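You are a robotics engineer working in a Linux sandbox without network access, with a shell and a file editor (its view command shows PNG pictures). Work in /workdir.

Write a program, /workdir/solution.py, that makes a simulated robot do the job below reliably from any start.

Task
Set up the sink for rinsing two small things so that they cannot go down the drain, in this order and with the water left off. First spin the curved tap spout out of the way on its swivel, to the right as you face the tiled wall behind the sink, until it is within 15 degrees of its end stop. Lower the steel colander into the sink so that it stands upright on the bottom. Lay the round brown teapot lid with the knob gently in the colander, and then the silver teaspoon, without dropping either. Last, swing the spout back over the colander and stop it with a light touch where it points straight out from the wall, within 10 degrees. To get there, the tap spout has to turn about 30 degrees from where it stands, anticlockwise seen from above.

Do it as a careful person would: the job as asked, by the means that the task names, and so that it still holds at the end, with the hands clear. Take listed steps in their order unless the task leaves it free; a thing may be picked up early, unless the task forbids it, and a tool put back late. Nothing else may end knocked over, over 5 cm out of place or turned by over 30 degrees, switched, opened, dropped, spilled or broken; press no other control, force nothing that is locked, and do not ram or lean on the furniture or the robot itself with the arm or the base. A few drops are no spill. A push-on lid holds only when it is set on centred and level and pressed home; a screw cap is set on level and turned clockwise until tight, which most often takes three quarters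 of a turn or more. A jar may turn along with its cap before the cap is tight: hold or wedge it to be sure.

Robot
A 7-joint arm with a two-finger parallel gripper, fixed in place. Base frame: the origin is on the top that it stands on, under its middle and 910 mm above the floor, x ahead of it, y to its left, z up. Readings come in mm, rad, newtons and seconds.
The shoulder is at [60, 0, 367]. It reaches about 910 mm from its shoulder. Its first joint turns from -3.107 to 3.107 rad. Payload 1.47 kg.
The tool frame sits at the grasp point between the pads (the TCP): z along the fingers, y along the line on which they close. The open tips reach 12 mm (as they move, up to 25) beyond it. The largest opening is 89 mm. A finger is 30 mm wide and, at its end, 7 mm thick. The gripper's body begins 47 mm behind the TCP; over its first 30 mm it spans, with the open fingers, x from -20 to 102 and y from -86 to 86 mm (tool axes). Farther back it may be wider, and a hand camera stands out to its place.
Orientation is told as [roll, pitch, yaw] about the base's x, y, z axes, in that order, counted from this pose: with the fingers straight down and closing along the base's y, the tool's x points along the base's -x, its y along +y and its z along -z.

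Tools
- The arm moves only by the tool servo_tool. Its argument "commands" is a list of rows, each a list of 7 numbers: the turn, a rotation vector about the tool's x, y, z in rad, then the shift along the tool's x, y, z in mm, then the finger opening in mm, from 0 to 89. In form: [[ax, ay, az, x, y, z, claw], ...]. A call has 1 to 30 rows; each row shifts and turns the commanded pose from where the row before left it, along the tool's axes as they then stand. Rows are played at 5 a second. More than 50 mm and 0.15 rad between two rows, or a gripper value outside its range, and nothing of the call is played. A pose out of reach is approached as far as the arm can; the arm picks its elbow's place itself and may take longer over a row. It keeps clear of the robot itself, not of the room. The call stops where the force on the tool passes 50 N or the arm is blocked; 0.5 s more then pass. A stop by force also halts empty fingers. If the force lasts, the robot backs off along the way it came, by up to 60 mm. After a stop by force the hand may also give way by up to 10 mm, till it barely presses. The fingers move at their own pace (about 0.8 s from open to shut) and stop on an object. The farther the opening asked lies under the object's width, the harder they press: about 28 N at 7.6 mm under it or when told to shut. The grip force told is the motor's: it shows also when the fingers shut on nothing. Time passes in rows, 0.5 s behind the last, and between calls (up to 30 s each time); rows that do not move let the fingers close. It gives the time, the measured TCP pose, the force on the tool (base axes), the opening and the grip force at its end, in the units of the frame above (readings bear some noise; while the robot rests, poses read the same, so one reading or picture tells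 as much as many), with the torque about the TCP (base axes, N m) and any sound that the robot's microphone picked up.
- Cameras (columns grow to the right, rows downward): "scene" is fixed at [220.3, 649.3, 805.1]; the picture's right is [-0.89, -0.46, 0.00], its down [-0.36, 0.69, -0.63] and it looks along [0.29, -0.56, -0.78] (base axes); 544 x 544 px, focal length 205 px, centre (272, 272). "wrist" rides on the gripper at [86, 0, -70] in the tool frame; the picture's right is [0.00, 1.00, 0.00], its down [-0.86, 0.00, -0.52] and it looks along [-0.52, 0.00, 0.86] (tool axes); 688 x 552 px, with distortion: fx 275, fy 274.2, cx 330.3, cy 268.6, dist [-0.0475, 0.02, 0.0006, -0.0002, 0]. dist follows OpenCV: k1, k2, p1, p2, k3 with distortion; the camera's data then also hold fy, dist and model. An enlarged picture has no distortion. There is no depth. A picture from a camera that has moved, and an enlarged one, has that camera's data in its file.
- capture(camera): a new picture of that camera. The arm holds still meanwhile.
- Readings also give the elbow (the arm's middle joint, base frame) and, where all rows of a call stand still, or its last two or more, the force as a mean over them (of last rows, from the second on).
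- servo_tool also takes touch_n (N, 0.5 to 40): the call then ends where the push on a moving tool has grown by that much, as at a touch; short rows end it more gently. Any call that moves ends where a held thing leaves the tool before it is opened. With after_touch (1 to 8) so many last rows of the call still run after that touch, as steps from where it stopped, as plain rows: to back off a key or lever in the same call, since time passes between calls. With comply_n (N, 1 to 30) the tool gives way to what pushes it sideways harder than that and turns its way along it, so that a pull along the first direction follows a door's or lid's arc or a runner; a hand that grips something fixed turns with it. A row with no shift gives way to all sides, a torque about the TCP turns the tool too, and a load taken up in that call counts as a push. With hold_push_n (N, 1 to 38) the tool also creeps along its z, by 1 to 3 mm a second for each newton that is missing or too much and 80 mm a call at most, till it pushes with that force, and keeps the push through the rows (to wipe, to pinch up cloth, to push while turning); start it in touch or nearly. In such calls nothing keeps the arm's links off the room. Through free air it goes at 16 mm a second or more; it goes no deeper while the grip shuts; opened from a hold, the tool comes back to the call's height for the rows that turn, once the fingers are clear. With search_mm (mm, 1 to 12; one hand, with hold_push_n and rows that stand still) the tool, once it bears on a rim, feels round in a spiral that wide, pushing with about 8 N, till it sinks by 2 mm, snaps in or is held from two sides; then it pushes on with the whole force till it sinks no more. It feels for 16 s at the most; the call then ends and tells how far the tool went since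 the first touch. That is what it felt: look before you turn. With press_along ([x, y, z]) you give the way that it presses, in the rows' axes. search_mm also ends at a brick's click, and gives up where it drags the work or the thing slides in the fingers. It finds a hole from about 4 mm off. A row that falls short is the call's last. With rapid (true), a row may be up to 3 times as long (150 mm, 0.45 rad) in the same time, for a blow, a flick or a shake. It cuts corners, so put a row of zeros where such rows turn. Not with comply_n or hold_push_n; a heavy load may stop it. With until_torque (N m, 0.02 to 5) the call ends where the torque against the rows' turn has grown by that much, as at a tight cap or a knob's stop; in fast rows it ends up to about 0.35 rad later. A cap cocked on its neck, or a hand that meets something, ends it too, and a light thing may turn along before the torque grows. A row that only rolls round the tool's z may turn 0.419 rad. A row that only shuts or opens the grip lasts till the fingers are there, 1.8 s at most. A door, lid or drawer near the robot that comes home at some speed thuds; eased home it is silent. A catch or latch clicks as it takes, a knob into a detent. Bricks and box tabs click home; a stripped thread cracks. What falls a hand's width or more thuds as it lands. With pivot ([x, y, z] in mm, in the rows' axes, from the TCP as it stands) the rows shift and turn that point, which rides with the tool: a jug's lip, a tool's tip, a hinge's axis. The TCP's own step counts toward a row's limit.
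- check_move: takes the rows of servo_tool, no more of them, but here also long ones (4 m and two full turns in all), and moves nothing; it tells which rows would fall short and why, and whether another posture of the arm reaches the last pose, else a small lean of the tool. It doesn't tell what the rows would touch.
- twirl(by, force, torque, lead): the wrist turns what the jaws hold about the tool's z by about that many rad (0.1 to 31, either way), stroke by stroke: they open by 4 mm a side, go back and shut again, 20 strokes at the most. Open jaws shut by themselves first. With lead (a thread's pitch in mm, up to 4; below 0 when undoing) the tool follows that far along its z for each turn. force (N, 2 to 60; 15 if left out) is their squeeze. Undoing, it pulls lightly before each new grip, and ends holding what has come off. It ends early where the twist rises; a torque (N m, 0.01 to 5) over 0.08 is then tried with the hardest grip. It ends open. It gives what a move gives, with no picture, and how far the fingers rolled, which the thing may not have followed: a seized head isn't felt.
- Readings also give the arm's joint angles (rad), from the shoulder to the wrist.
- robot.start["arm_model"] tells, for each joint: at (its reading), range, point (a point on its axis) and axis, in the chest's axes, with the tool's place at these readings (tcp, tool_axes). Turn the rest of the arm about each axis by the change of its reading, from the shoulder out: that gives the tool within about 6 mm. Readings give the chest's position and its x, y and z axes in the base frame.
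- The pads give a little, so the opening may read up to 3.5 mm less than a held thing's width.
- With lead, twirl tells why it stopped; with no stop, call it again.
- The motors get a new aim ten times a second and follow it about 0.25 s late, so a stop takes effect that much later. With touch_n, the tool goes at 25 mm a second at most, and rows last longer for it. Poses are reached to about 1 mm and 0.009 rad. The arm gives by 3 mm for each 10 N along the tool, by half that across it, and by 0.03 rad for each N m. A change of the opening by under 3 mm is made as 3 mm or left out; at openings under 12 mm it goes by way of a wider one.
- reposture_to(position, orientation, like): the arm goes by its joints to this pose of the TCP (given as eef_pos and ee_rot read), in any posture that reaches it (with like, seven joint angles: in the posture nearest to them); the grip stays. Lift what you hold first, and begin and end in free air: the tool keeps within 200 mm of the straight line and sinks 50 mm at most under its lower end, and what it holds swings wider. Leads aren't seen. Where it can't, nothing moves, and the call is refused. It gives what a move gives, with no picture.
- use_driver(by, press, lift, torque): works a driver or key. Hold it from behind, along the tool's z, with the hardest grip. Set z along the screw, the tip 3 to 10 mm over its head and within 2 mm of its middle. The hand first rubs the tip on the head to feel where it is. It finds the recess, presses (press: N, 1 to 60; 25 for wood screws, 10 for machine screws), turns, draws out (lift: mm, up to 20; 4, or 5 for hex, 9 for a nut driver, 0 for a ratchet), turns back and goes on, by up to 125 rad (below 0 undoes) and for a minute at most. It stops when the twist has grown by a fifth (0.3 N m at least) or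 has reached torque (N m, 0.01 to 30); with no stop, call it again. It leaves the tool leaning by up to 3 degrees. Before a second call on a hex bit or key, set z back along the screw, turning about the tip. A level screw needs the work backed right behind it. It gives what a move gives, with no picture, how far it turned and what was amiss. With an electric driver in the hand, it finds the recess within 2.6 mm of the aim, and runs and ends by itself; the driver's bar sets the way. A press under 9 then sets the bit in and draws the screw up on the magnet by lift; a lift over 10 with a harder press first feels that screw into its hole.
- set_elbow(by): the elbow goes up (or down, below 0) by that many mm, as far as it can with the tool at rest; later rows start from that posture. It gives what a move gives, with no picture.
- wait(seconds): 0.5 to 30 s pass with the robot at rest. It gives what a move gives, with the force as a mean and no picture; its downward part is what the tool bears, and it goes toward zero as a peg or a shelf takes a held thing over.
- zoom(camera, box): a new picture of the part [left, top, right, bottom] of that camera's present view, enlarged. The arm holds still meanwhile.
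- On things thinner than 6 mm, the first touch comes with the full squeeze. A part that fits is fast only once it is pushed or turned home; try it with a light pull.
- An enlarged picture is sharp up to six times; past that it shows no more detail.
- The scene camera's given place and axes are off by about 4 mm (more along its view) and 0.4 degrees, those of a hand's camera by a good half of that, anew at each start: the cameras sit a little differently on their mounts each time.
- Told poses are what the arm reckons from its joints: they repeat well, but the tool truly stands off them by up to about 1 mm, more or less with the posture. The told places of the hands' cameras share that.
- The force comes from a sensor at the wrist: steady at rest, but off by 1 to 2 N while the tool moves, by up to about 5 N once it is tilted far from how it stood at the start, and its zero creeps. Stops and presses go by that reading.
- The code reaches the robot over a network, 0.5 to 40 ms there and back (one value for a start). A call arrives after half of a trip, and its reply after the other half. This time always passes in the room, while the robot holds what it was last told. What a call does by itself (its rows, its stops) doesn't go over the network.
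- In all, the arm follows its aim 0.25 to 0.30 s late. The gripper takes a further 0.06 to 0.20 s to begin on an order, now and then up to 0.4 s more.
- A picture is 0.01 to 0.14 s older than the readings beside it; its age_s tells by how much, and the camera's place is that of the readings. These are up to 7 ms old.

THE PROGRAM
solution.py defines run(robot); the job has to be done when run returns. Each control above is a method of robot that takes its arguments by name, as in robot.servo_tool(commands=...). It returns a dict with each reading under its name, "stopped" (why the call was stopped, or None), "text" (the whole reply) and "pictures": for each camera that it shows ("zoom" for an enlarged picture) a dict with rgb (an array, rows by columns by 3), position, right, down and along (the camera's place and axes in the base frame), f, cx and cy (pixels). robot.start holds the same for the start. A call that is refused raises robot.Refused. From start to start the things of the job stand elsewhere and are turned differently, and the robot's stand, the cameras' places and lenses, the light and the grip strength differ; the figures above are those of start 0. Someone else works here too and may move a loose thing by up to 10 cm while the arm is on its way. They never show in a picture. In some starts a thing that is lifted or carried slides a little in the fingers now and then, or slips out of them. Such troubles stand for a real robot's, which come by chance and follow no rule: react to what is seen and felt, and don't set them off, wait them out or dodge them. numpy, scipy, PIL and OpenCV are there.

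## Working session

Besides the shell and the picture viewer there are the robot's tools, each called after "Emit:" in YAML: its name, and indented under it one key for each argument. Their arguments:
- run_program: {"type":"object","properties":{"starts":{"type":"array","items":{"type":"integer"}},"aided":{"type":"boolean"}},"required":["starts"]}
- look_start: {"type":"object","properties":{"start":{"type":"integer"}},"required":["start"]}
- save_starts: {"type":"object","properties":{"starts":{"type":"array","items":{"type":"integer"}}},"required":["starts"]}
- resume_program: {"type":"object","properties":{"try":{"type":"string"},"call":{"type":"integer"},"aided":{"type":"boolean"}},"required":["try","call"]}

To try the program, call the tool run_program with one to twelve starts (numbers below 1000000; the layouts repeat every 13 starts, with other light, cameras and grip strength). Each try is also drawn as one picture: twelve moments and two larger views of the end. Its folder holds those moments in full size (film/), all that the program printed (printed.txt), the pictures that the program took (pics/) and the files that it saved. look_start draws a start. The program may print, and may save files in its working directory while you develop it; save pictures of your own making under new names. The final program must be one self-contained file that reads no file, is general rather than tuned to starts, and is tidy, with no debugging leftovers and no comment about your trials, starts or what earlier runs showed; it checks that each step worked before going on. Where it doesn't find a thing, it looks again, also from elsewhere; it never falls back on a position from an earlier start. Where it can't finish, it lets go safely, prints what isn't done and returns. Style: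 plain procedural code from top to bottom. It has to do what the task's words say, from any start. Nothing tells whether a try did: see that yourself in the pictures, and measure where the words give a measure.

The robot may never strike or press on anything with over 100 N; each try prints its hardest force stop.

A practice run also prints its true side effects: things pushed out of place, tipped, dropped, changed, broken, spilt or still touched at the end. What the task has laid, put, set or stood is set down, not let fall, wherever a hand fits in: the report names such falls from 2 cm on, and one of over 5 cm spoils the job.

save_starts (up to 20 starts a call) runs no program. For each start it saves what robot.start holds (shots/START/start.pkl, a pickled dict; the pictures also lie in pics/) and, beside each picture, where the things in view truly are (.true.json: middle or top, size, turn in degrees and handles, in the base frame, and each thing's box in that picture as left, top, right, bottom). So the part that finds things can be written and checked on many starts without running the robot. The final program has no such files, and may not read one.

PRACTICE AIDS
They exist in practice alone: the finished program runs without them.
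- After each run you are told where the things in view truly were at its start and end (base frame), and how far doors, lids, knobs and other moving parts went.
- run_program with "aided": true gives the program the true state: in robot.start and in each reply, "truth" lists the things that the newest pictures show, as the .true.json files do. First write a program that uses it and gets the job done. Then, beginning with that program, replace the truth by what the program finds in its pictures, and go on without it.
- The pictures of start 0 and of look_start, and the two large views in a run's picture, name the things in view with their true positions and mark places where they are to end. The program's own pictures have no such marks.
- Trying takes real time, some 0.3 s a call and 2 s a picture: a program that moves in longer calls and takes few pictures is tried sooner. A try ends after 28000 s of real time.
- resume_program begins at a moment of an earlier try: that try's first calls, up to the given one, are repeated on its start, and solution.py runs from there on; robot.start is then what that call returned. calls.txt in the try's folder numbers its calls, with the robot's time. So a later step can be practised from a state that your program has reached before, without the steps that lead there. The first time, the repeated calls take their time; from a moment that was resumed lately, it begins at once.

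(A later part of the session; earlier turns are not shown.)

Emit:
run_program:
  starts: [131,134,135,136,137,138,139,140,141,142,143,144]
  aided: true

```text
start 131: the program ran to its end; ended at 148 s after 103 calls; force stops 0; side effects: none; picture: runs/016_start131/film.png
truly, at the start (base frame, mm): tap spout middle [464.0, -558.0, 161.0], turned to 25.0 degrees (shut 8.0, open 60.0); colander middle [20.0, -360.0, 63.0], turned -180.0 degrees; sink top [473.0, -405.0, -138.0], turned -180.0 degrees; teapot lid middle [230.0, -384.0, 20.0], turned -88.0 degrees; teaspoon middle [309.0, -202.0, 7.0], turned 5.0 degrees
truly, at the end (base frame, mm): tap spout middle [481.0, -554.0, 161.0], turned to 2.0 degrees (shut 8.0, open 60.0); colander middle [469.0, -406.0, -75.0], turned 178.0 degrees; sink top [473.0, -405.0, -138.0], turned -180.0 degrees; teapot lid middle [488.0, -407.0, -96.0], turned -18.0 degrees; teaspoon middle [438.0, -422.0, -93.0], turned 91.0 degrees; spray cap middle [331.0, -594.0, 100.0], turned 180.0 degrees; small pump spray middle [331.0, -594.0, 52.0], turned 180.0 degrees; cold tap handle middle [424.0, -597.0, 56.0], turned to -0.0 degrees (shut 0.0, open 75.0); red moose mug middle [313.0, -591.0, 35.0], turned -180.0 degrees; soap pump middle [192.0, -571.0, 146.0], slid to -0.0 (shut 0.0, open 14.0); soap dispenser middle [192.0, -588.0, 62.0], turned -180.0 degrees; hot tap handle middle [540.0, -596.0, 56.0], turned to 0.0 degrees (shut 0.0, open 75.0); dish soap middle [95.0, -575.0, 113.0], turned -172.0 degrees; cutlery cup middle [705.0, -515.0, 89.0], turned -180.0 degrees
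truly, parts that move: tap spout turns from 8 (shut) to 60 (open) degrees: 25 at the start, -1.1 to 58.4 on the way, 2 at the end; cold tap handle turns from 0 (shut) to 75 (open) degrees: -0 at the start, -0 to -0 on the way, -0 at the end; hot tap handle turns from 0 (shut) to 75 (open) degrees: 0 at the start, 0 to 0 on the way, 0 at the end; soap pump slides from 0 (shut) to 14 (open) mm: -0 at the start, -0 to -0 on the way, -0 at the end; kettle switch turns from 0 (shut) to 14 (open) degrees: 0 at the start, 0 to 0 on the way, 0 at the end
All done.

start 134: the program ran to its end; ended at 157 s after 105 calls; force stops 0; side effects: none; picture: runs/016_start134/film.png
truly, at the start (base frame, mm): tap spout middle [464.0, -558.0, 161.0], turned to 25.0 degrees (shut 8.0, open 60.0); colander middle [20.0, -360.0, 63.0], turned -180.0 degrees; sink top [473.0, -405.0, -138.0], turned -180.0 degrees; teapot lid middle [237.0, -381.0, 20.0], turned -4.0 degrees; teaspoon middle [220.0, -230.0, 7.0], turned -90.0 degrees
truly, at the end (base frame, mm): tap spout middle [482.0, -554.0, 161.0], turned to 0.5 degrees (shut 8.0, open 60.0); colander middle [469.0, -406.0, -75.0], turned 179.0 degrees; sink top [473.0, -405.0, -138.0], turned -180.0 degrees; teapot lid middle [490.0, -406.0, -96.0], turned 66.0 degrees; teaspoon middle [448.0, -418.0, -96.0], turned -91.0 degrees; spray cap middle [331.0, -594.0, 100.0], turned 180.0 degrees; small pump spray middle [331.0, -594.0, 52.0], turned 180.0 degrees; cold tap handle middle [424.0, -597.0, 56.0], turned to -0.0 degrees (shut 0.0, open 75.0); red moose mug middle [313.0, -591.0, 35.0], turned -180.0 degrees; soap dispenser middle [192.0, -588.0, 62.0], turned -180.0 degrees; hot tap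 handle middle [540.0, -596.0, 56.0], turned to 0.0 degrees (shut 0.0, open 75.0); dish soap middle [95.0, -575.0, 113.0], turned -172.0 degrees; cutlery cup middle [705.0, -515.0, 89.0], turned -180.0 degrees
truly, parts that move: tap spout turns from 8 (shut) to 60 (open) degrees: 25 at the start, -1.9 to 57.4 on the way, 0.5 at the end; cold tap handle turns from 0 (shut) to 75 (open) degrees: -0 at the start, -0 to -0 on the way, -0 at the end; hot tap handle turns from 0 (shut) to 75 (open) degrees: 0 at the start, 0 to 0 on the way, 0 at the end; soap pump slides from 0 (shut) to 14 (open) mm: -0 at the start, -0 to -0 on the way, -0 at the end; top drawer slides from 0 (shut) to 595 (open) mm: 0 at the start, 0 to 0 on the way, 0 at the end; kettle switch turns from 0 (shut) to 14 (open) degrees: 0 at the start, 0 to 0 on the way, 0 at the end
All done.

start 135: the program ran to its end; ended at 147 s after 101 calls; force stops 0; side effects: none; picture: runs/016_start135/film.png
truly, at the start (base frame, mm): tap spout middle [464.0, -558.0, 161.0], turned to 25.0 degrees (shut 8.0, open 60.0); colander middle [20.0, -360.0, 63.0], turned 180.0 degrees; sink top [473.0, -405.0, -138.0], turned 180.0 degrees; teapot lid middle [225.0, -430.0, 20.0], turned 180.0 degrees; teaspoon middle [245.0, -289.0, 7.0], turned -70.0 degrees
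truly, at the end (base frame, mm): tap spout middle [479.0, -554.0, 161.0], turned to 3.1 degrees (shut 8.0, open 60.0); colander middle [470.0, -404.0, -75.0], turned 179.0 degrees; sink top [473.0, -405.0, -138.0], turned 180.0 degrees; teapot lid middle [489.0, -406.0, -96.0], turned -112.0 degrees; teaspoon middle [454.0, -412.0, -98.0], turned -89.0 degrees; spray cap middle [331.0, -594.0, 100.0], turned 180.0 degrees; small pump spray middle [331.0, -594.0, 52.0], turned 180.0 degrees; cold tap handle middle [423.0, -597.0, 56.0], turned to -0.0 degrees (shut 0.0, open 75.0); red moose mug middle [313.0, -591.0, 35.0], turned 180.0 degrees; soap dispenser middle [192.0, -588.0, 62.0], turned 180.0 degrees; hot tap handle middle [540.0, -596.0, 56.0], turned to 0.0 degrees (shut 0.0, open 75.0); dish soap middle [95.0, -575.0, 113.0], turned -172.0 degrees; cutlery cup middle [705.0, -515.0, 89.0], turned 180.0 degrees
truly, parts that move: tap spout turns from 8 (shut) to 60 (open) degrees: 25 at the start, 3.1 to 56.7 on the way, 3.1 at the end; cold tap handle turns from 0 (shut) to 75 (open) degrees: -0 at the start, -0 to -0 on the way, -0 at the end; hot tap handle turns from 0 (shut) to 75 (open) degrees: 0 at the start, 0 to 0 on the way, 0 at the end; soap pump slides from 0 (shut) to 14 (open) mm: -0 at the start, -0 to -0 on the way, -0 at the end; kettle lid turns from 0 (shut) to 82 (open) degrees: -0 at the start, -0 to -0 on the way, -0 at the end; top drawer slides from 0 (shut) to 595 (open) mm: 0 at the start, 0 to 0 on the way, 0 at the end; kettle switch turns from 0 (shut) to 14 (open) degrees: 0 at the start, 0 to 0 on the way, 0 at the end
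All done.

start 136: the program ran to its end; ended at 154 s after 104 calls; force stops 0; side effects: none; picture: runs/016_start136/film.png
truly, at the start (base frame, mm): tap spout middle [514.0, -558.0, 161.0], turned to 25.0 degrees (shut 8.0, open 60.0); colander middle [70.0, -360.0, 63.0], turned 180.0 degrees; sink top [523.0, -405.0, -138.0], turned 180.0 degrees; teapot lid middle [291.0, -390.0, 20.0], turned 174.0 degrees; teaspoon middle [278.0, -239.0, 7.0], turned 80.0 degrees
truly, at the end (base frame, mm): tap spout middle [532.0, -554.0, 161.0], turned to -0.4 degrees (shut 8.0, open 60.0); colander middle [520.0, -406.0, -75.0], turned 180.0 degrees; sink top [523.0, -405.0, -138.0], turned 180.0 degrees; teapot lid middle [541.0, -405.0, -95.0], turned -114.0 degrees; teaspoon middle [489.0, -421.0, -94.0], turned 89.0 degrees; spray cap middle [381.0, -594.0, 100.0], turned 180.0 degrees; small pump spray middle [381.0, -594.0, 52.0], turned 180.0 degrees; cold tap handle middle [473.0, -597.0, 56.0], turned to -0.0 degrees (shut 0.0, open 75.0); red moose mug middle [363.0, -591.0, 35.0], turned 180.0 degrees; soap pump middle [242.0, -571.0, 146.0], slid to -0.0 (shut 0.0, open 14.0); soap dispenser middle [242.0, -588.0, 62.0], turned 180.0 degrees; hot tap handle middle [590.0, -596.0, 56.0], turned to 0.0 degrees (shut 0.0, open 75.0); dish soap middle [145.0, -575.0, 113.0], turned -172.0 degrees; cutlery cup middle [755.0, -515.0, 89.0], turned 180.0 degrees
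truly, parts that move: tap spout turns from 8 (shut) to 60 (open) degrees: 25 at the start, -2.9 to 56.3 on the way, -0.4 at the end; soap pump slides from 0 (shut) to 14 (open) mm: -0 at the start, -0 to -0 on the way, -0 at the end; cold tap handle turns from 0 (shut) to 75 (open) degrees: -0 at the start, -0 to -0 on the way, -0 at the end; hot tap handle turns from 0 (shut) to 75 (open) degrees: 0 at the start, 0 to 0 on the way, 0 at the end; kettle switch turns from 0 (shut) to 14 (open) degrees: 0 at the start, 0 to 0 on the way, 0 at the end; top drawer slides from 0 (shut) to 595 (open) mm: 0 at the start, 0 to 0 on the way, 0 at the end
All done.

start 137: the program ran to its end; ended at 148 s after 100 calls; force stops 0; side effects: none; picture: runs/016_start137/film.png
truly, at the start (base frame, mm): tap spout middle [464.0, -558.0, 161.0], turned to 25.0 degrees (shut 8.0, open 60.0); colander middle [20.0, -360.0, 63.0], turned -180.0 degrees; sink top [473.0, -405.0, -138.0], turned -180.0 degrees; teapot lid middle [225.0, -430.0, 20.0], turned -180.0 degrees; teaspoon middle [229.0, -232.0, 7.0], turned 83.0 degrees; right food cupboard door middle [626.0, -337.0, 759.0], turned to 0.0 degrees (shut 0.0, open 108.0)
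truly, at the end (base frame, mm): tap spout middle [482.0, -554.0, 161.0], turned to 0.3 degrees (shut 8.0, open 60.0); colander middle [471.0, -406.0, -75.0], turned 179.0 degrees; sink top [473.0, -405.0, -138.0], turned -180.0 degrees; teapot lid middle [492.0, -406.0, -96.0], turned -111.0 degrees; teaspoon middle [439.0, -473.0, -56.0], turned 70.0 degrees; spray cap middle [331.0, -594.0, 100.0], turned 180.0 degrees; small pump spray middle [331.0, -594.0, 52.0], turned 180.0 degrees; cold tap handle middle [424.0, -597.0, 56.0], turned to -0.0 degrees (shut 0.0, open 75.0); red moose mug middle [313.0, -591.0, 35.0], turned -180.0 degrees; soap dispenser middle [192.0, -588.0, 62.0], turned -180.0 degrees; hot tap handle middle [540.0, -596.0, 56.0], turned to 0.0 degrees (shut 0.0, open 75.0); dish soap middle [95.0, -575.0, 113.0], turned -172.0 degrees; cutlery cup middle [705.0, -515.0, 89.0], turned -180.0 degrees
truly, parts that move: tap spout turns from 8 (shut) to 60 (open) degrees: 25 at the start, -2.3 to 56.6 on the way, 0.3 at the end; right food cupboard door turns from 0 (shut) to 108 (open) degrees: 0 at the start, 0 to 0 on the way, 0 at the end; cold tap handle turns from 0 (shut) to 75 (open) degrees: -0 at the start, -0 to -0 on the way, -0 at the end; hot tap handle turns from 0 (shut) to 75 (open) degrees: 0 at the start, 0 to 0 on the way, 0 at the end; top drawer slides from 0 (shut) to 595 (open) mm: 0 at the start, 0 to 0 on the way, 0 at the end; soap pump slides from 0 (shut) to 14 (open) mm: -0 at the start, -0 to -0 on the way, -0 at the end; kettle switch turns from 0 (shut) to 14 (open) degrees: 0 at the start, 0 to 0 on the way, 0 at the end
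All done.

start 138: the program ran to its end; ended at 145 s after 101 calls; force stops 0; side effects: none; picture: runs/016_start138/film.png
truly, at the start (base frame, mm): tap spout middle [464.0, -558.0, 161.0], turned to 25.0 degrees (shut 8.0, open 60.0); colander middle [20.0, -360.0, 63.0], turned -180.0 degrees; sink top [473.0, -405.0, -138.0], turned -180.0 degrees; teapot lid middle [225.0, -430.0, 20.0], turned -180.0 degrees; teaspoon middle [238.0, -251.0, 7.0], turned -60.0 degrees
truly, at the end (base frame, mm): tap spout middle [478.0, -554.0, 161.0], turned to 5.2 degrees (shut 8.0, open 60.0); colander middle [469.0, -405.0, -75.0], turned 178.0 degrees; sink top [473.0, -405.0, -138.0], turned -180.0 degrees; teapot lid middle [489.0, -406.0, -96.0], turned -110.0 degrees; teaspoon middle [447.0, -418.0, -97.0], turned -88.0 degrees; spray cap middle [331.0, -594.0, 100.0], turned 180.0 degrees; small pump spray middle [331.0, -594.0, 52.0], turned 180.0 degrees; cold tap handle middle [424.0, -597.0, 56.0], turned to -0.0 degrees (shut 0.0, open 75.0); red moose mug middle [313.0, -591.0, 35.0], turned -180.0 degrees; soap dispenser middle [192.0, -588.0, 62.0], turned -180.0 degrees; hot tap handle middle [540.0, -596.0, 56.0], turned to 0.0 degrees (shut 0.0, open 75.0); dish soap middle [95.0, -575.0, 113.0], turned -172.0 degrees; cutlery cup middle [705.0, -515.0, 89.0], turned -180.0 degrees
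truly, parts that move: tap spout turns from 8 (shut) to 60 (open) degrees: 25 at the start, 5.2 to 58 on the way, 5.2 at the end; cold tap handle turns from 0 (shut) to 75 (open) degrees: -0 at the start, -0 to -0 on the way, -0 at the end; hot tap handle turns from 0 (shut) to 75 (open) degrees: 0 at the start, 0 to 0 on the way, 0 at the end; soap pump slides from 0 (shut) to 14 (open) mm: -0 at the start, -0 to -0 on the way, -0 at the end; top drawer slides from 0 (shut) to 595 (open) mm: 0 at the start, 0 to 0 on the way, 0 at the end; kettle switch turns from 0 (shut) to 14 (open) degrees: 0 at the start, 0 to 0 on the way, 0 at the end
All done.

start 139: the program ran to its end; ended at 188 s after 126 calls; force stops 0; side effects: none; picture: runs/016_start139/film.png
truly, at the start (base frame, mm): tap spout middle [464.0, -558.0, 161.0], turned to 25.0 degrees (shut 8.0, open 60.0); colander middle [20.0, -360.0, 63.0], turned -180.0 degrees; sink top [473.0, -405.0, -138.0], turned -180.0 degrees; teapot lid middle [243.0, -452.0, 20.0], turned -173.0 degrees; teaspoon middle [385.0, -209.0, 7.0], turned 9.0 degrees
truly, at the end (base frame, mm): tap spout middle [447.0, -573.0, 161.0], turned to 56.3 degrees (shut 8.0, open 60.0); colander middle [470.0, -405.0, -75.0], turned 179.0 degrees; sink top [473.0, -405.0, -138.0], turned -180.0 degrees; teapot lid middle [489.0, -406.0, -96.0], turned -105.0 degrees; teaspoon middle [385.0, -209.0, 7.0], turned 9.0 degrees; dish brush middle [-10.0, -185.0, 20.0], turned -174.0 degrees; dish soap middle [95.0, -575.0, 113.0], turned -172.0 degrees; soap dispenser middle [192.0, -588.0, 62.0], turned -180.0 degrees; spray cap middle [331.0, -594.0, 100.0], turned 180.0 degrees; small pump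 spray middle [331.0, -594.0, 52.0], turned 180.0 degrees; red moose mug middle [313.0, -591.0, 35.0], turned -180.0 degrees; cold tap handle middle [424.0, -597.0, 56.0], turned to -0.0 degrees (shut 0.0, open 75.0); cereal bowl middle [-210.0, -265.0, 34.0], turned -180.0 degrees
truly, parts that move: tap spout turns from 8 (shut) to 60 (open) degrees: 25 at the start, 25 to 58.3 on the way, 56.3 at the end; cold tap handle turns from 0 (shut) to 75 (open) degrees: -0 at the start, -0 to -0 on the way, -0 at the end; hot tap handle turns from 0 (shut) to 75 (open) degrees: 0 at the start, 0 to 0 on the way, 0 at the end; soap pump slides from 0 (shut) to 14 (open) mm: -0 at the start, -0 to -0 on the way, -0 at the end; kettle lid turns from 0 (shut) to 82 (open) degrees: -0 at the start, -0 to -0 on the way, -0 at the end; top drawer slides from 0 (shut) to 595 (open) mm: 0 at the start, 0 to 0 on the way, 0 at the end; kettle switch turns from 0 (shut) to 14 (open) degrees: 0 at the start, 0 to 0 on the way, 0 at the end
Trying again, as the spoon is not to be seen.
Trying again, as the spoon is not to be seen.
Trying again, as the spoon is not to be seen.
Trying again, as the spoon is not to be seen.
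Trying again, as the spoon is not to be seen.
Trying again, as the spoon is not to be seen.
Not done: laying the teaspoon in the colander, swinging the spout back.

start 140: the program ran to its end; ended at 148 s after 105 calls; force stops 0; side effects: none; picture: runs/016_start140/film.png
truly, at the start (base frame, mm): tap spout middle [464.0, -558.0, 161.0], turned to 25.0 degrees (shut 8.0, open 60.0); colander middle [20.0, -360.0, 63.0], turned -180.0 degrees; sink top [473.0, -405.0, -138.0], turned -180.0 degrees; teapot lid middle [238.0, -443.0, 20.0], turned -106.0 degrees; teaspoon middle [319.0, -184.0, 7.0], turned 0.0 degrees
truly, at the end (base frame, mm): tap spout middle [481.0, -554.0, 161.0], turned to 1.3 degrees (shut 8.0, open 60.0); colander middle [469.0, -407.0, -75.0], turned 179.0 degrees; sink top [473.0, -405.0, -138.0], turned -180.0 degrees; teapot lid middle [488.0, -408.0, -96.0], turned -37.0 degrees; teaspoon middle [438.0, -423.0, -93.0], turned 91.0 degrees; spray cap middle [331.0, -594.0, 100.0], turned 180.0 degrees; small pump spray middle [331.0, -594.0, 52.0], turned 180.0 degrees; cold tap handle middle [424.0, -597.0, 56.0], turned to -0.0 degrees (shut 0.0, open 75.0); red moose mug middle [313.0, -591.0, 35.0], turned -180.0 degrees; soap dispenser middle [192.0, -588.0, 62.0], turned -180.0 degrees; hot tap handle middle [540.0, -596.0, 56.0], turned to 0.0 degrees (shut 0.0, open 75.0); dish soap middle [95.0, -575.0, 113.0], turned -172.0 degrees; cutlery cup middle [705.0, -515.0, 89.0], turned -180.0 degrees
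truly, parts that move: tap spout turns from 8 (shut) to 60 (open) degrees: 25 at the start, -1.9 to 57.9 on the way, 1.3 at the end; cold tap handle turns from 0 (shut) to 75 (open) degrees: -0 at the start, -0 to -0 on the way, -0 at the end; hot tap handle turns from 0 (shut) to 75 (open) degrees: 0 at the start, 0 to 0 on the way, 0 at the end; kettle switch turns from 0 (shut) to 14 (open) degrees: 0 at the start, 0 to 0 on the way, 0 at the end; soap pump slides from 0 (shut) to 14 (open) mm: -0 at the start, -0 to -0 on the way, -0 at the end
All done.

start 141: the program ran to its end; ended at 150 s after 103 calls; force stops 0; side effects: none; picture: runs/016_start141/film.png
truly, at the start (base frame, mm): tap spout middle [464.0, -558.0, 161.0], turned to 25.0 degrees (shut 8.0, open 60.0); colander middle [20.0, -360.0, 63.0], turned -180.0 degrees; sink top [473.0, -405.0, -138.0], turned -180.0 degrees; teapot lid middle [241.0, -480.0, 20.0], turned 101.0 degrees; teaspoon middle [230.0, -244.0, 7.0], turned -80.0 degrees
truly, at the end (base frame, mm): tap spout middle [482.0, -554.0, 161.0], turned to 0.4 degrees (shut 8.0, open 60.0); colander middle [469.0, -406.0, -75.0], turned 178.0 degrees; sink top [473.0, -405.0, -138.0], turned -180.0 degrees; teapot lid middle [487.0, -406.0, -96.0], turned 171.0 degrees; teaspoon middle [445.0, -419.0, -96.0], turned -88.0 degrees; spray cap middle [331.0, -594.0, 100.0], turned 180.0 degrees; small pump spray middle [331.0, -594.0, 52.0], turned 180.0 degrees; cold tap handle middle [424.0, -597.0, 56.0], turned to -0.0 degrees (shut 0.0, open 75.0); red moose mug middle [313.0, -591.0, 35.0], turned -180.0 degrees; soap dispenser middle [192.0, -588.0, 62.0], turned -180.0 degrees; hot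 tap handle middle [540.0, -596.0, 56.0], turned to 0.0 degrees (shut 0.0, open 75.0); dish soap middle [95.0, -575.0, 113.0], turned -172.0 degrees; cutlery cup middle [705.0, -515.0, 89.0], turned -180.0 degrees
truly, parts that move: tap spout turns from 8 (shut) to 60 (open) degrees: 25 at the start, -1.8 to 57.1 on the way, 0.4 at the end; cold tap handle turns from 0 (shut) to 75 (open) degrees: -0 at the start, -0 to -0 on the way, -0 at the end; hot tap handle turns from 0 (shut) to 75 (open) degrees: 0 at the start, 0 to 0 on the way, 0 at the end; top drawer slides from 0 (shut) to 595 (open) mm: 0 at the start, 0 to 0 on the way, 0 at the end; soap pump slides from 0 (shut) to 14 (open) mm: -0 at the start, -0 to -0 on the way, -0 at the end; kettle switch turns from 0 (shut) to 14 (open) degrees: 0 at the start, 0 to 0 on the way, 0 at the end
All done.

start 142: the program ran to its end; ended at 145 s after 102 calls; force stops 0; side effects: none; picture: runs/016_start142/film.png
truly, at the start (base frame, mm): tap spout middle [464.0, -558.0, 161.0], turned to 25.0 degrees (shut 8.0, open 60.0); colander middle [20.0, -360.0, 63.0], turned -180.0 degrees; sink top [473.0, -405.0, -138.0], turned -180.0 degrees; teapot lid middle [242.0, -471.0, 20.0], turned -167.0 degrees; teaspoon middle [238.0, -252.0, 7.0], turned 117.0 degrees
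truly, at the end (base frame, mm): tap spout middle [480.0, -554.0, 161.0], turned to 2.1 degrees (shut 8.0, open 60.0); colander middle [471.0, -405.0, -75.0], turned 179.0 degrees; sink top [473.0, -405.0, -138.0], turned -180.0 degrees; teapot lid middle [490.0, -405.0, -96.0], turned -98.0 degrees; teaspoon middle [439.0, -420.0, -93.0], turned 89.0 degrees; spray cap middle [331.0, -594.0, 100.0], turned 180.0 degrees; small pump spray middle [331.0, -594.0, 52.0], turned 180.0 degrees; cold tap handle middle [424.0, -597.0, 56.0], turned to -0.0 degrees (shut 0.0, open 75.0); red moose mug middle [313.0, -591.0, 35.0], turned -180.0 degrees; soap dispenser middle [192.0, -588.0, 62.0], turned -180.0 degrees; hot tap handle middle [540.0, -596.0, 56.0], turned to 0.0 degrees (shut 0.0, open 75.0); dish soap middle [95.0, -575.0, 113.0], turned -172.0 degrees; cutlery cup middle [705.0, -515.0, 89.0], turned -180.0 degrees
truly, parts that move: tap spout turns from 8 (shut) to 60 (open) degrees: 25 at the start, 2.1 to 56.8 on the way, 2.1 at the end; cold tap handle turns from 0 (shut) to 75 (open) degrees: -0 at the start, -0 to -0 on the way, -0 at the end; hot tap handle turns from 0 (shut) to 75 (open) degrees: 0 at the start, 0 to 0 on the way, 0 at the end; soap pump slides from 0 (shut) to 14 (open) mm: -0 at the start, -0 to -0 on the way, -0 at the end; kettle lid turns from 0 (shut) to 82 (open) degrees: -0 at the start, -0 to -0 on the way, -0 at the end; kettle switch turns from 0 (shut) to 14 (open) degrees: 0 at the start, 0 to 0 on the way, 0 at the end; top drawer slides from 0 (shut) to 595 (open) mm: 0 at the start, 0 to 0 on the way, 0 at the end
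All done.

start 143: the program ran to its end; ended at 151 s after 100 calls; force stops 0; side effects: none; picture: runs/016_start143/film.png
truly, at the start (base frame, mm): tap spout middle [464.0, -558.0, 161.0], turned to 25.0 degrees (shut 8.0, open 60.0); colander middle [20.0, -360.0, 63.0], turned 180.0 degrees; sink top [473.0, -405.0, -138.0], turned 180.0 degrees; teapot lid middle [225.0, -430.0, 20.0], turned 180.0 degrees; teaspoon middle [223.0, -259.0, 7.0], turned -99.0 degrees; right food cupboard door middle [626.0, -337.0, 759.0], turned to 0.0 degrees (shut 0.0, open 108.0)
truly, at the end (base frame, mm): tap spout middle [482.0, -554.0, 161.0], turned to 0.1 degrees (shut 8.0, open 60.0); colander middle [468.0, -406.0, -75.0], turned 178.0 degrees; sink top [473.0, -405.0, -138.0], turned 180.0 degrees; teapot lid middle [487.0, -407.0, -96.0], turned -111.0 degrees; teaspoon middle [457.0, -410.0, -99.0], turned -93.0 degrees; spray cap middle [331.0, -594.0, 100.0], turned 180.0 degrees; small pump spray middle [331.0, -594.0, 52.0], turned 180.0 degrees; cold tap handle middle [423.0, -597.0, 56.0], turned to -0.0 degrees (shut 0.0, open 75.0); red moose mug middle [313.0, -591.0, 35.0], turned 180.0 degrees; soap dispenser middle [192.0, -588.0, 62.0], turned 180.0 degrees; hot tap handle middle [540.0, -596.0, 56.0], turned to 0.0 degrees (shut 0.0, open 75.0); dish soap middle [95.0, -575.0, 113.0], turned -172.0 degrees; cutlery cup middle [705.0, -515.0, 89.0], turned 180.0 degrees
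truly, parts that move: tap spout turns from 8 (shut) to 60 (open) degrees: 25 at the start, -2.8 to 57.6 on the way, 0.1 at the end; right food cupboard door turns from 0 (shut) to 108 (open) degrees: 0 at the start, 0 to 0 on the way, 0 at the end; cold tap handle turns from 0 (shut) to 75 (open) degrees: -0 at the start, -0 to -0 on the way, -0 at the end; hot tap handle turns from 0 (shut) to 75 (open) degrees: 0 at the start, 0 to 0 on the way, 0 at the end; kettle lid turns from 0 (shut) to 82 (open) degrees: -0 at the start, -0 to -0 on the way, -0 at the end; kettle switch turns from 0 (shut) to 14 (open) degrees: 0 at the start, 0 to 0 on the way, 0 at the end; soap pump slides from 0 (shut) to 14 (open) mm: -0 at the start, -0 to -0 on the way, -0 at the end; top drawer slides from 0 (shut) to 595 (open) mm: 0 at the start, 0 to 0 on the way, 0 at the end
All done.

start 144: the program ran to its end; ended at 154 s after 102 calls; force stops 0; side effects: none; picture: runs/016_start144/film.png
truly, at the start (base frame, mm): tap spout middle [464.0, -558.0, 161.0], turned to 25.0 degrees (shut 8.0, open 60.0); colander middle [20.0, -360.0, 63.0], turned -180.0 degrees; sink top [473.0, -405.0, -138.0], turned -180.0 degrees; teapot lid middle [230.0, -384.0, 20.0], turned -88.0 degrees; teaspoon middle [309.0, -202.0, 7.0], turned 5.0 degrees; soap pump middle [192.0, -571.0, 146.0], slid to -0.0 (shut 0.0, open 14.0); dish brush middle [-10.0, -185.0, 20.0], turned -174.0 degrees; dish soap middle [95.0, -575.0, 113.0], turned -172.0 degrees; spray cap middle [331.0, -594.0, 100.0], turned 180.0 degrees; soap dispenser middle [192.0, -588.0, 62.0], turned -180.0 degrees
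truly, at the end (base frame, mm): tap spout middle [481.0, -554.0, 161.0], turned to 1.0 degrees (shut 8.0, open 60.0); colander middle [471.0, -404.0, -75.0], turned 180.0 degrees; sink top [473.0, -405.0, -138.0], turned -180.0 degrees; teapot lid middle [490.0, -405.0, -96.0], turned -19.0 degrees; teaspoon middle [438.0, -418.0, -92.0], turned 86.0 degrees; spray cap middle [331.0, -594.0, 100.0], turned 180.0 degrees; small pump spray middle [331.0, -594.0, 52.0], turned 180.0 degrees; cold tap handle middle [424.0, -597.0, 56.0], turned to -0.0 degrees (shut 0.0, open 75.0); red moose mug middle [313.0, -591.0, 35.0], turned -180.0 degrees; soap dispenser middle [192.0, -588.0, 62.0], turned -180.0 degrees; hot tap handle middle [540.0, -596.0, 56.0], turned to 0.0 degrees (shut 0.0, open 75.0); dish soap middle [95.0, -575.0, 113.0], turned -172.0 degrees; cutlery cup middle [705.0, -515.0, 89.0], turned -180.0 degrees
truly, parts that move: tap spout turns from 8 (shut) to 60 (open) degrees: 25 at the start, -2 to 56.5 on the way, 1 at the end; soap pump slides from 0 (shut) to 14 (open) mm: -0 at the start, -0 to -0 on the way, -0 at the end; cold tap handle turns from 0 (shut) to 75 (open) degrees: -0 at the start, -0 to -0 on the way, -0 at the end; hot tap handle turns from 0 (shut) to 75 (open) degrees: 0 at the start, 0 to 0 on the way, 0 at the end; kettle lid turns from 0 (shut) to 82 (open) degrees: -0 at the start, -0 to -0 on the way, -0 at the end; kettle switch turns from 0 (shut) to 14 (open) degrees: 0 at the start, 0 to 0 on the way, 0 at the end; top drawer slides from 0 (shut) to 595 (open) mm: 0 at the start, 0 to 0 on the way, 0 at the end
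All done.
```

```bash
cd /workdir; ls; ls runs | tail -20; cat dev/motion.py
```

```text
dev
m.png
pics
runs
shots
solution.py
start0
tab.py
014_start107
014_start109
014_start110
014_start112
015_start130
015_start131
015_start132
015_start133
016_start131
016_start134
016_start135
016_start136
016_start137
016_start138
016_start139
016_start140
016_start141
016_start142
016_start143
016_start144
"""Set up the sink for rinsing: spout aside, colander in, lid and spoon into it, spout back.

Lengths are in mm and angles in degrees. Everything is found with the hand's camera.
"""
import cv2
import numpy as np
from scipy.ndimage import map_coordinates
from scipy.spatial.transform import Rotation

UP = np.array([0.0, 0.0, 1.0])
DOWN = np.diag([-1.0, 1.0, -1.0])       # tool axes with the fingers straight down
CAMERA = np.array([86.0, 0.0, -70.0])   # the hand's camera in the tool frame
SHOULDER = np.array([60.0, 0.0, 367.0])
WRIST_BACK = 247.0                      # from the TCP back to the wrist

SINK_DEPTH = 138.0
TAP_PIVOT = (10.6, -187.7)              # the spout's swivel, from the middle of the sink
SPOUT_ASIDE = 56.0                      # 0 is straight out from the wall, the end stop is at 60
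FORK_PLAY = 3.3                         # the turn of the spout from the fork's middle to a finger
RIM_HEIGHT = 124.0                      # of the colander

# Where the camera goes to look: x, y, z from the middle of the sink, and the hand's yaw and pitch.
SINK_VIEWS = [(0, 10, 210, 90, 25), (-15, 30, 240, 105, 25)]
SPOUT_VIEWS = [(-105, -5, 290, 125, 50), (-10, 25, 300, 100, 45)]
COLANDER_VIEWS = [(-370, 70, 320, 45, 35), (-440, 30, 320, 45, 35), (-310, 50, 320, 60, 35)]
LID_VIEWS = [(-220, 20, 240, 45, 22), (-300, 60, 260, 45, 25), (-170, 175, 250, 90, 25)]
SPOON_VIEWS = [(-170, 175, 250, 90, 25), (-240, 60, 250, 90, 25), (-300, 100, 260, 45, 25)]

arm = {}    # the latest readings, and the camera's measured offset on its mount
sink = {}   # the sink's middle at counter height, and its turn


class Mishap(Exception):
    """A step did not go as planned."""


# Geometry

def turn(axis, angle):
    return Rotation.from_euler(axis, angle, degrees=True).as_matrix()


def heading(angle):
    return np.array([np.cos(np.radians(angle)), np.sin(np.radians(angle)), 0.0])


def at_height(point, z):
    return np.array([point[0], point[1], z], float)


def hand(yaw, pitch=0.0, roll=0.0):
    """Tool axes. At yaw 90 the camera is on the -y side; pitch points the fingers to that side."""
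    return turn("z", yaw) @ DOWN @ turn("y", pitch) @ turn("x", roll)


def by_sink(x, y, z):
    """A point told from the sink's middle, with y away from the wall."""
    return sink["middle"] + turn("z", sink["yaw"]) @ [x, y, z]


def from_sink(point):
    return (point - sink["middle"]) @ turn("z", sink["yaw"])


# Moving

def read(reply):
    arm["place"] = np.array(reply["eef_pos"], float)
    arm["axes"] = Rotation.from_euler("xyz", reply["ee_rot"]).as_matrix() @ DOWN
    arm["width"] = reply["gripper_width"]
    arm["force"] = np.array(reply["contact_force"], float)
    arm["elbow"] = reply["elbow"][2]
    return reply.get("stopped")


def rows_through(poses, step):
    """Servo rows from the present pose through these poses, at most step mm each."""
    rows, place, axes = [], arm["place"], arm["axes"]
    for next_place, next_axes in poses:
        shift = next_place - place
        spin = Rotation.from_matrix(axes.T @ next_axes).as_rotvec()
        count = 1 + int(max(np.linalg.norm(shift) / step, np.linalg.norm(spin) / 0.13))
        for i in range(count):
            now = axes @ Rotation.from_rotvec(spin * i / count).as_matrix()
            rows.append([*(spin / count).tolist(), *(now.T @ shift / count).tolist(), arm["claw"]])
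        place, axes = next_place, next_axes
    return rows


def check_hold():
    if arm["held"] and arm["width"] < 2.0:
        name, arm["held"] = arm["held"], None
        raise Mishap(f"the {name} slipped out of the fingers")


def keep_elbow_out(robot):
    """Keep the elbow out to the side, as a raised one would meet the wall cupboards."""
    wrist = arm["place"] - WRIST_BACK * arm["axes"][:, 2]
    change = SHOULDER[2] + 50 + 0.35 * (wrist[2] - SHOULDER[2]) - arm["elbow"]
    if not -25 < change < 60:
        read(robot.set_elbow(by=float(change)))
        check_hold()


def move(robot, place, axes=None, claw=None, step=40.0):
    """Go straight to a pose through free air."""
    axes = arm["axes"] if axes is None else axes
    arm["claw"] = arm["claw"] if claw is None else float(claw)
    for _ in range(15):
        rows = rows_through([(place, axes)], step)
        stopped = read(robot.servo_tool(commands=rows[:8]))
        check_hold()
        if stopped:
            raise Mishap(f"the arm was stopped on its way: {stopped}")
        keep_elbow_out(robot)
        if len(rows) <= 8 and np.linalg.norm(place - arm["place"]) < 2.5:
            return
    raise Mishap("a pose is out of reach")


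def feel(robot, poses, force, step=4.0):
    """Go slowly through the poses; tell whether a touch ended the move."""
    rows = rows_through(poses, step)
    for first in range(0, len(rows), 30):
        stopped = read(robot.servo_tool(commands=rows[first:first + 30], touch_n=force))
        check_hold()
        if stopped:
            return True
    return False


def feel_down(robot, z, force, step=3.0):
    return feel(robot, [(at_height(arm["place"], z), arm["axes"])], force, step)


def grip(robot, opening):
    arm["claw"], arm["held"] = float(opening), None
    read(robot.servo_tool(commands=[[0, 0, 0, 0, 0, 0, arm["claw"]]]))


def take(robot, name, least, most):
    """Shut the fingers and check by their opening that they hold the thing."""
    opening = arm["claw"]
    grip(robot, 0)
    if not least < arm["width"] < most:
        grip(robot, opening)
        raise Mishap(f"the fingers missed the {name}")
    arm["held"], arm["taken at"] = name, (arm["place"], arm["axes"])


def let_go(robot, opening):
    """Open the fingers a little, draw them back along their length and rise clear of the sink."""
    grip(robot, min(opening, 89))
    move(robot, arm["place"] - 60 * arm["axes"][:, 2], step=15)
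    move(robot, at_height(arm["place"], max(arm["place"][2], 100)))


def swing_elbow_out(robot):
    """Go by short joint steps, through an upright posture, to one with the elbow out to the left."""
    model, joints = robot.start["arm_model"], np.array(robot.start["joint angles"])
    for goal in ([joints[0], 0, -joints[0], 1.95, 0, 1.2, joints[6]],
                 [1.6, 0, -1.6, 1.95, 0, 1.2, 1.57],
                 [1.31, 1.18, -1.94, 2.04, 1.05, 1.69, 0.73]):
        for joints in np.linspace(joints, goal, 2 + int(np.abs(goal - joints).max() / 1.3))[1:]:
            place, axes = np.array(model["tcp"]), np.array(model["tool_axes"]).T
            for i in reversed(range(7)):
                spin = Rotation.from_rotvec(np.array(model["axis"][i]) * (joints[i] - model["at"][i])).as_matrix()
                place, axes = spin @ (place - model["point"][i]) + model["point"][i], spin @ axes
            if read(robot.reposture_to(position=(place + robot.start["chest position"]).tolist(),
                                       orientation=Rotation.from_matrix(axes @ DOWN).as_euler("xyz").tolist(),
                                       like=joints.tolist())):
                raise Mishap("the arm was stopped while changing its posture")
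```

```bash
cd /workdir; cat dev/vis0.py
```

```text
# Seeing

def picture(robot):
    shot = robot.capture(camera="wrist")["pictures"]["wrist"]
    return {"image": np.asarray(shot["rgb"], np.float32),
            "place": np.array(shot["position"]) + arm["axes"] @ arm["camera offset"],
            "axes": np.array([shot["right"], shot["down"], shot["along"]], float),
            "lens": (shot["f"], shot.get("fy", shot["f"]), shot["cx"], shot["cy"], *shot.get("dist", [0] * 5))}


def project(view, points):
    """Pixel columns and rows of points, and whether the camera sees them past the gripper's body."""
    fx, fy, cx, cy, k1, k2, p1, p2, k3 = view["lens"]
    x, y, z = np.moveaxis((points - view["place"]) @ view["axes"].T, -1, 0)
    x, y = x / np.maximum(z, 1.0), y / np.maximum(z, 1.0)
    r = np.minimum(x * x + y * y, 4.0)
    radial = 1 + r * (k1 + r * (k2 + r * k3))
    u = cx + fx * (x * radial + 2 * p1 * x * y + p2 * (r + 2 * x * x))
    v = cy + fy * (y * radial + 2 * p2 * x * y + p1 * (r + 2 * y * y))
    return u, v, (z > 1) & (y < 0.66) & (u > 2) & (u < view["image"].shape[1] - 3) & (v > 2)


def plan_view(view, middle, reach, pixel):
    """The level plane through middle as seen from above: columns along x, rows along y."""
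    steps = pixel * np.arange(-int(reach / pixel), int(reach / pixel) + 1)
    points = middle + np.dstack([*np.meshgrid(steps, steps), np.zeros((len(steps),) * 2)])
    u, v, seen = project(view, points)
    image = cv2.remap(view["image"], u.astype(np.float32), v.astype(np.float32), cv2.INTER_LINEAR,
                      borderMode=cv2.BORDER_REPLICATE)
    return {"image": image, "seen": seen, "points": points, "middle": middle, "pixel": pixel}


def edge_field(image, contrast=5.0):
    """The squared direction of edges, as complex numbers of size near 1 where an edge is clear."""
    down, right = np.gradient(cv2.GaussianBlur(image, (0, 0), 1.0), axis=(0, 1))
    way = 1j * right - down
    return (way ** 2).mean(-1) / ((np.abs(way) ** 2).mean(-1) + contrast ** 2)


def colour_field(image, contrast=0.012):
    """The direction of edges between grey and brown; it runs anticlockwise round a greyer thing."""
    smooth = cv2.GaussianBlur(image, (0, 0), 1.0)
    down, right = np.gradient((smooth[..., 0] - smooth[..., 2]) / (smooth.sum(-1) + 10))
    way = 1j * right - down
    return way / np.hypot(np.abs(way), contrast)


def ring(radius, half_x=0.0, half_y=0.0):
    """A circle, or a rectangle with corners of that radius, as complex numbers."""
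    around = np.exp(1j * np.radians(np.arange(2.5, 365, 5)))
    return radius * around + half_x * np.sign(around.real) + 1j * half_y * np.sign(around.imag)


def line_scores(field, line, half, power):
    """How well the field follows a line, given in pixels, at each place where the line could lie."""
    length = np.r_[0, np.cumsum(np.abs(np.diff(line)))]
    points = np.interp(np.arange(0, length[-1], 0.5), length, line)
    way = np.gradient(points)
    kernel = np.zeros((2 * half + 1,) * 2, complex)
    cells = np.round(points.imag).astype(int) + half, np.round(points.real).astype(int) + half
    np.add.at(kernel, cells, (way / np.abs(way)) ** power / len(points))
    pairs = [np.dstack([part.real, part.imag]).astype(np.float32) for part in (field, kernel)]
    return np.maximum(cv2.matchTemplate(*pairs, cv2.TM_CCORR), 0)


def match_outline(plan, lines, yaws=(0.0,), by_colour=False):
    """Score, place and yaw at which all lines of an outline fit a plan view best."""
    field = (colour_field if by_colour else edge_field)(plan["image"]) * plan["seen"]
    half = int(max(np.abs(line).max() for line in lines) / plan["pixel"]) + 2
    best = (-1.0, None, None)
    for yaw in yaws:
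        turned = [line * np.exp(1j * np.radians(yaw)) / plan["pixel"] for line in lines]
        scores = np.prod([line_scores(field, line, half, 1 if by_colour else 2) for line in turned], 0)
        scores **= 1 / len(lines)
        if scores.max() > best[0]:
            row, column = np.unravel_index(scores.argmax(), scores.shape)
            around = cv2.getRectSubPix(scores, (3, 3), (float(column), float(row)))
            fine = [(c - a) / max(2 * (2 * b - a - c), 1e-6) for a, b, c in (around[1], around[:, 1])]
            shift = np.add((column, row), fine) - len(scores) // 2
            best = scores.max(), plan["middle"] + plan["pixel"] * np.r_[shift, 0], float(yaw)
    return best


def trace(view, field, lines):
    """How well the picture's edges follow lines in space, for each set of lines that is given."""
    u, v, seen = project(view, lines)
    way = np.gradient(u + 1j * v, axis=-1)
    edges = map_coordinates(field.real, [v, u], order=1) + 1j * map_coordinates(field.imag, [v, u], order=1)
    fit = (edges * (np.abs(way) / way) ** 2).real * seen
    return fit.sum((-1, -2)) / np.maximum(seen.sum((-1, -2)), 0.5 * np.prod(seen.shape[-2:]))


def grid(*ranges):
    return np.stack(np.meshgrid(*ranges), -1).reshape(-1, len(ranges))


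def calibrate_camera(view):
    """Measure how far the camera sits off its told place, from where it sees the open fingers."""
    edges = [((15, 52.8, -4), (15, 52.8, 11)), ((15, 51.8, 12), (15, 47.8, 12)),
             ((11, 44.5, 10.8), (-10, 44.5, 10.8)), ((-13.2, 44.5, 7), (-13.2, 44.5, -19))]
    fingers = np.array([np.linspace(*edge, 8) * [1, side, 1] for edge in edges for side in (1, -1)])
    in_tool = dict(view, place=CAMERA, axes=view["axes"] @ arm["axes"])
    field, offset = edge_field(view["image"], 12.0), np.zeros(3)
    for steps in (np.arange(-12, 12.1), np.arange(-1, 1.1, 0.25)):
        offsets = offset + grid(steps, steps, steps)
        scores = trace(in_tool, field, fingers - offsets[:, None, None])
        offset = offsets[scores.argmax()]
    if scores.max() > 0.4:
        arm["camera offset"] = offset


# The things: each of these gives a score from 0 to 1 for how well it was seen, a place and a turn

def see_sink(view):
    outline = [ring(55, 109, 93), np.r_[185 - 100j, ring(25, 161, 151)[:36] - 1, -187 - 100j]]
    plan = plan_view(view, at_height(view["place"], 0), 480, 3)
    _, place, yaw = match_outline(plan, outline[:1], range(-30, 31, 3))
    _, place, yaw = match_outline(plan_view(view, place, 260, 1), outline, yaw + np.arange(-4, 4.1, 0.5))
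    score, drain, _ = match_outline(plan_view(view, at_height(place, -SINK_DEPTH), 80, 1), [ring(59.5)])
    return score, at_height(drain, 0), yaw


def see_spout(view):
    """Fit both edges of the front half of the arch."""
    angles, bend, outlines = np.arange(-65, 65.1, 0.5), np.radians(np.linspace(-3, 100, 40))[:, None], []
    for angle in angles:
        out = heading(sink["yaw"] + 90 + angle)
        tube = by_sink(*TAP_PIVOT, 147) + 56 * (out + np.cos(bend) * out + np.sin(bend) * UP)
        side = np.cross(np.gradient(tube, axis=0), tube - view["place"])
        side *= 9 / np.linalg.norm(side, axis=1, keepdims=True)
        outlines.append([tube + side, tube - side])
    scores = trace(view, edge_field(view["image"], 4.0), np.array(outlines))
    return scores.max(), by_sink(*TAP_PIVOT, 0), angles[scores.argmax()]


def see_colander(view, foot=0.0):
    """Fit both edges of the rim, which works only if the colander stands upright at this level."""
    plan = plan_view(view, at_height(view["place"], foot + RIM_HEIGHT), 320, 1.5)
    score, place, _ = match_outline(plan, [ring(119.8), ring(112)])
    handle = np.array([118 - 32j, 140 - 28j, 147 - 20j, 147 + 20j, 140 + 28j, 118 + 32j])
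    plan = plan_view(view, place - 3 * UP, 156, 1.5)
    turns = sink["yaw"] + np.arange(-90, 90, 2)
    yaw = max((match_outline(plan, [side * handle], turns) for side in (1, -1)), key=lambda fit: fit[0])[2]
    return score, at_height(place, foot), yaw


def see_lid(view, foot=0.0):
    plan = plan_view(view, at_height(view["place"], foot + 9.5), 280, 1)
    return match_outline(plan, np.array_split(ring(42.8)[::-1], 3), by_colour=True)


def spoon_outline():
    """The two sides of the bowl and of the handle, anticlockwise, with the bowl towards +x."""
    bowl = 47 + 23 * ring(1)[:36].real + 14j * ring(1)[:36].imag
    handle = np.array([20 + 2.3j, -50 + 4.3j, -66 + 4j, -69])
    return [bowl, handle, handle[::-1].conj(), bowl[::-1].conj()]


def see_spoon(view):
    plan = plan_view(view, at_height(view["place"], 8), 280, 2)
    x, y, _ = np.moveaxis(from_sink(plan["points"]), -1, 0)
    plan["seen"] &= (np.abs(x) > 186) | (y > 177)
    return match_outline(plan, spoon_outline(), range(0, 360, 4), by_colour=True)


def new_area(before, after, middle):
    """How many square mm in the colander differ between two pictures, whatever their exposure."""
    old, new = (cv2.GaussianBlur(plan_view(view, middle + 35 * UP, 95, 1)["image"].mean(-1), (0, 0), 1.5)
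                for view in (before, after))
    old = np.interp(old, np.sort(old, None), np.sort(new, None))
    changed = np.abs(new - old) > 0.2 * np.median(new)
    return cv2.morphologyEx(changed.astype(np.uint8), cv2.MORPH_OPEN, np.ones((5, 5))).sum()
```

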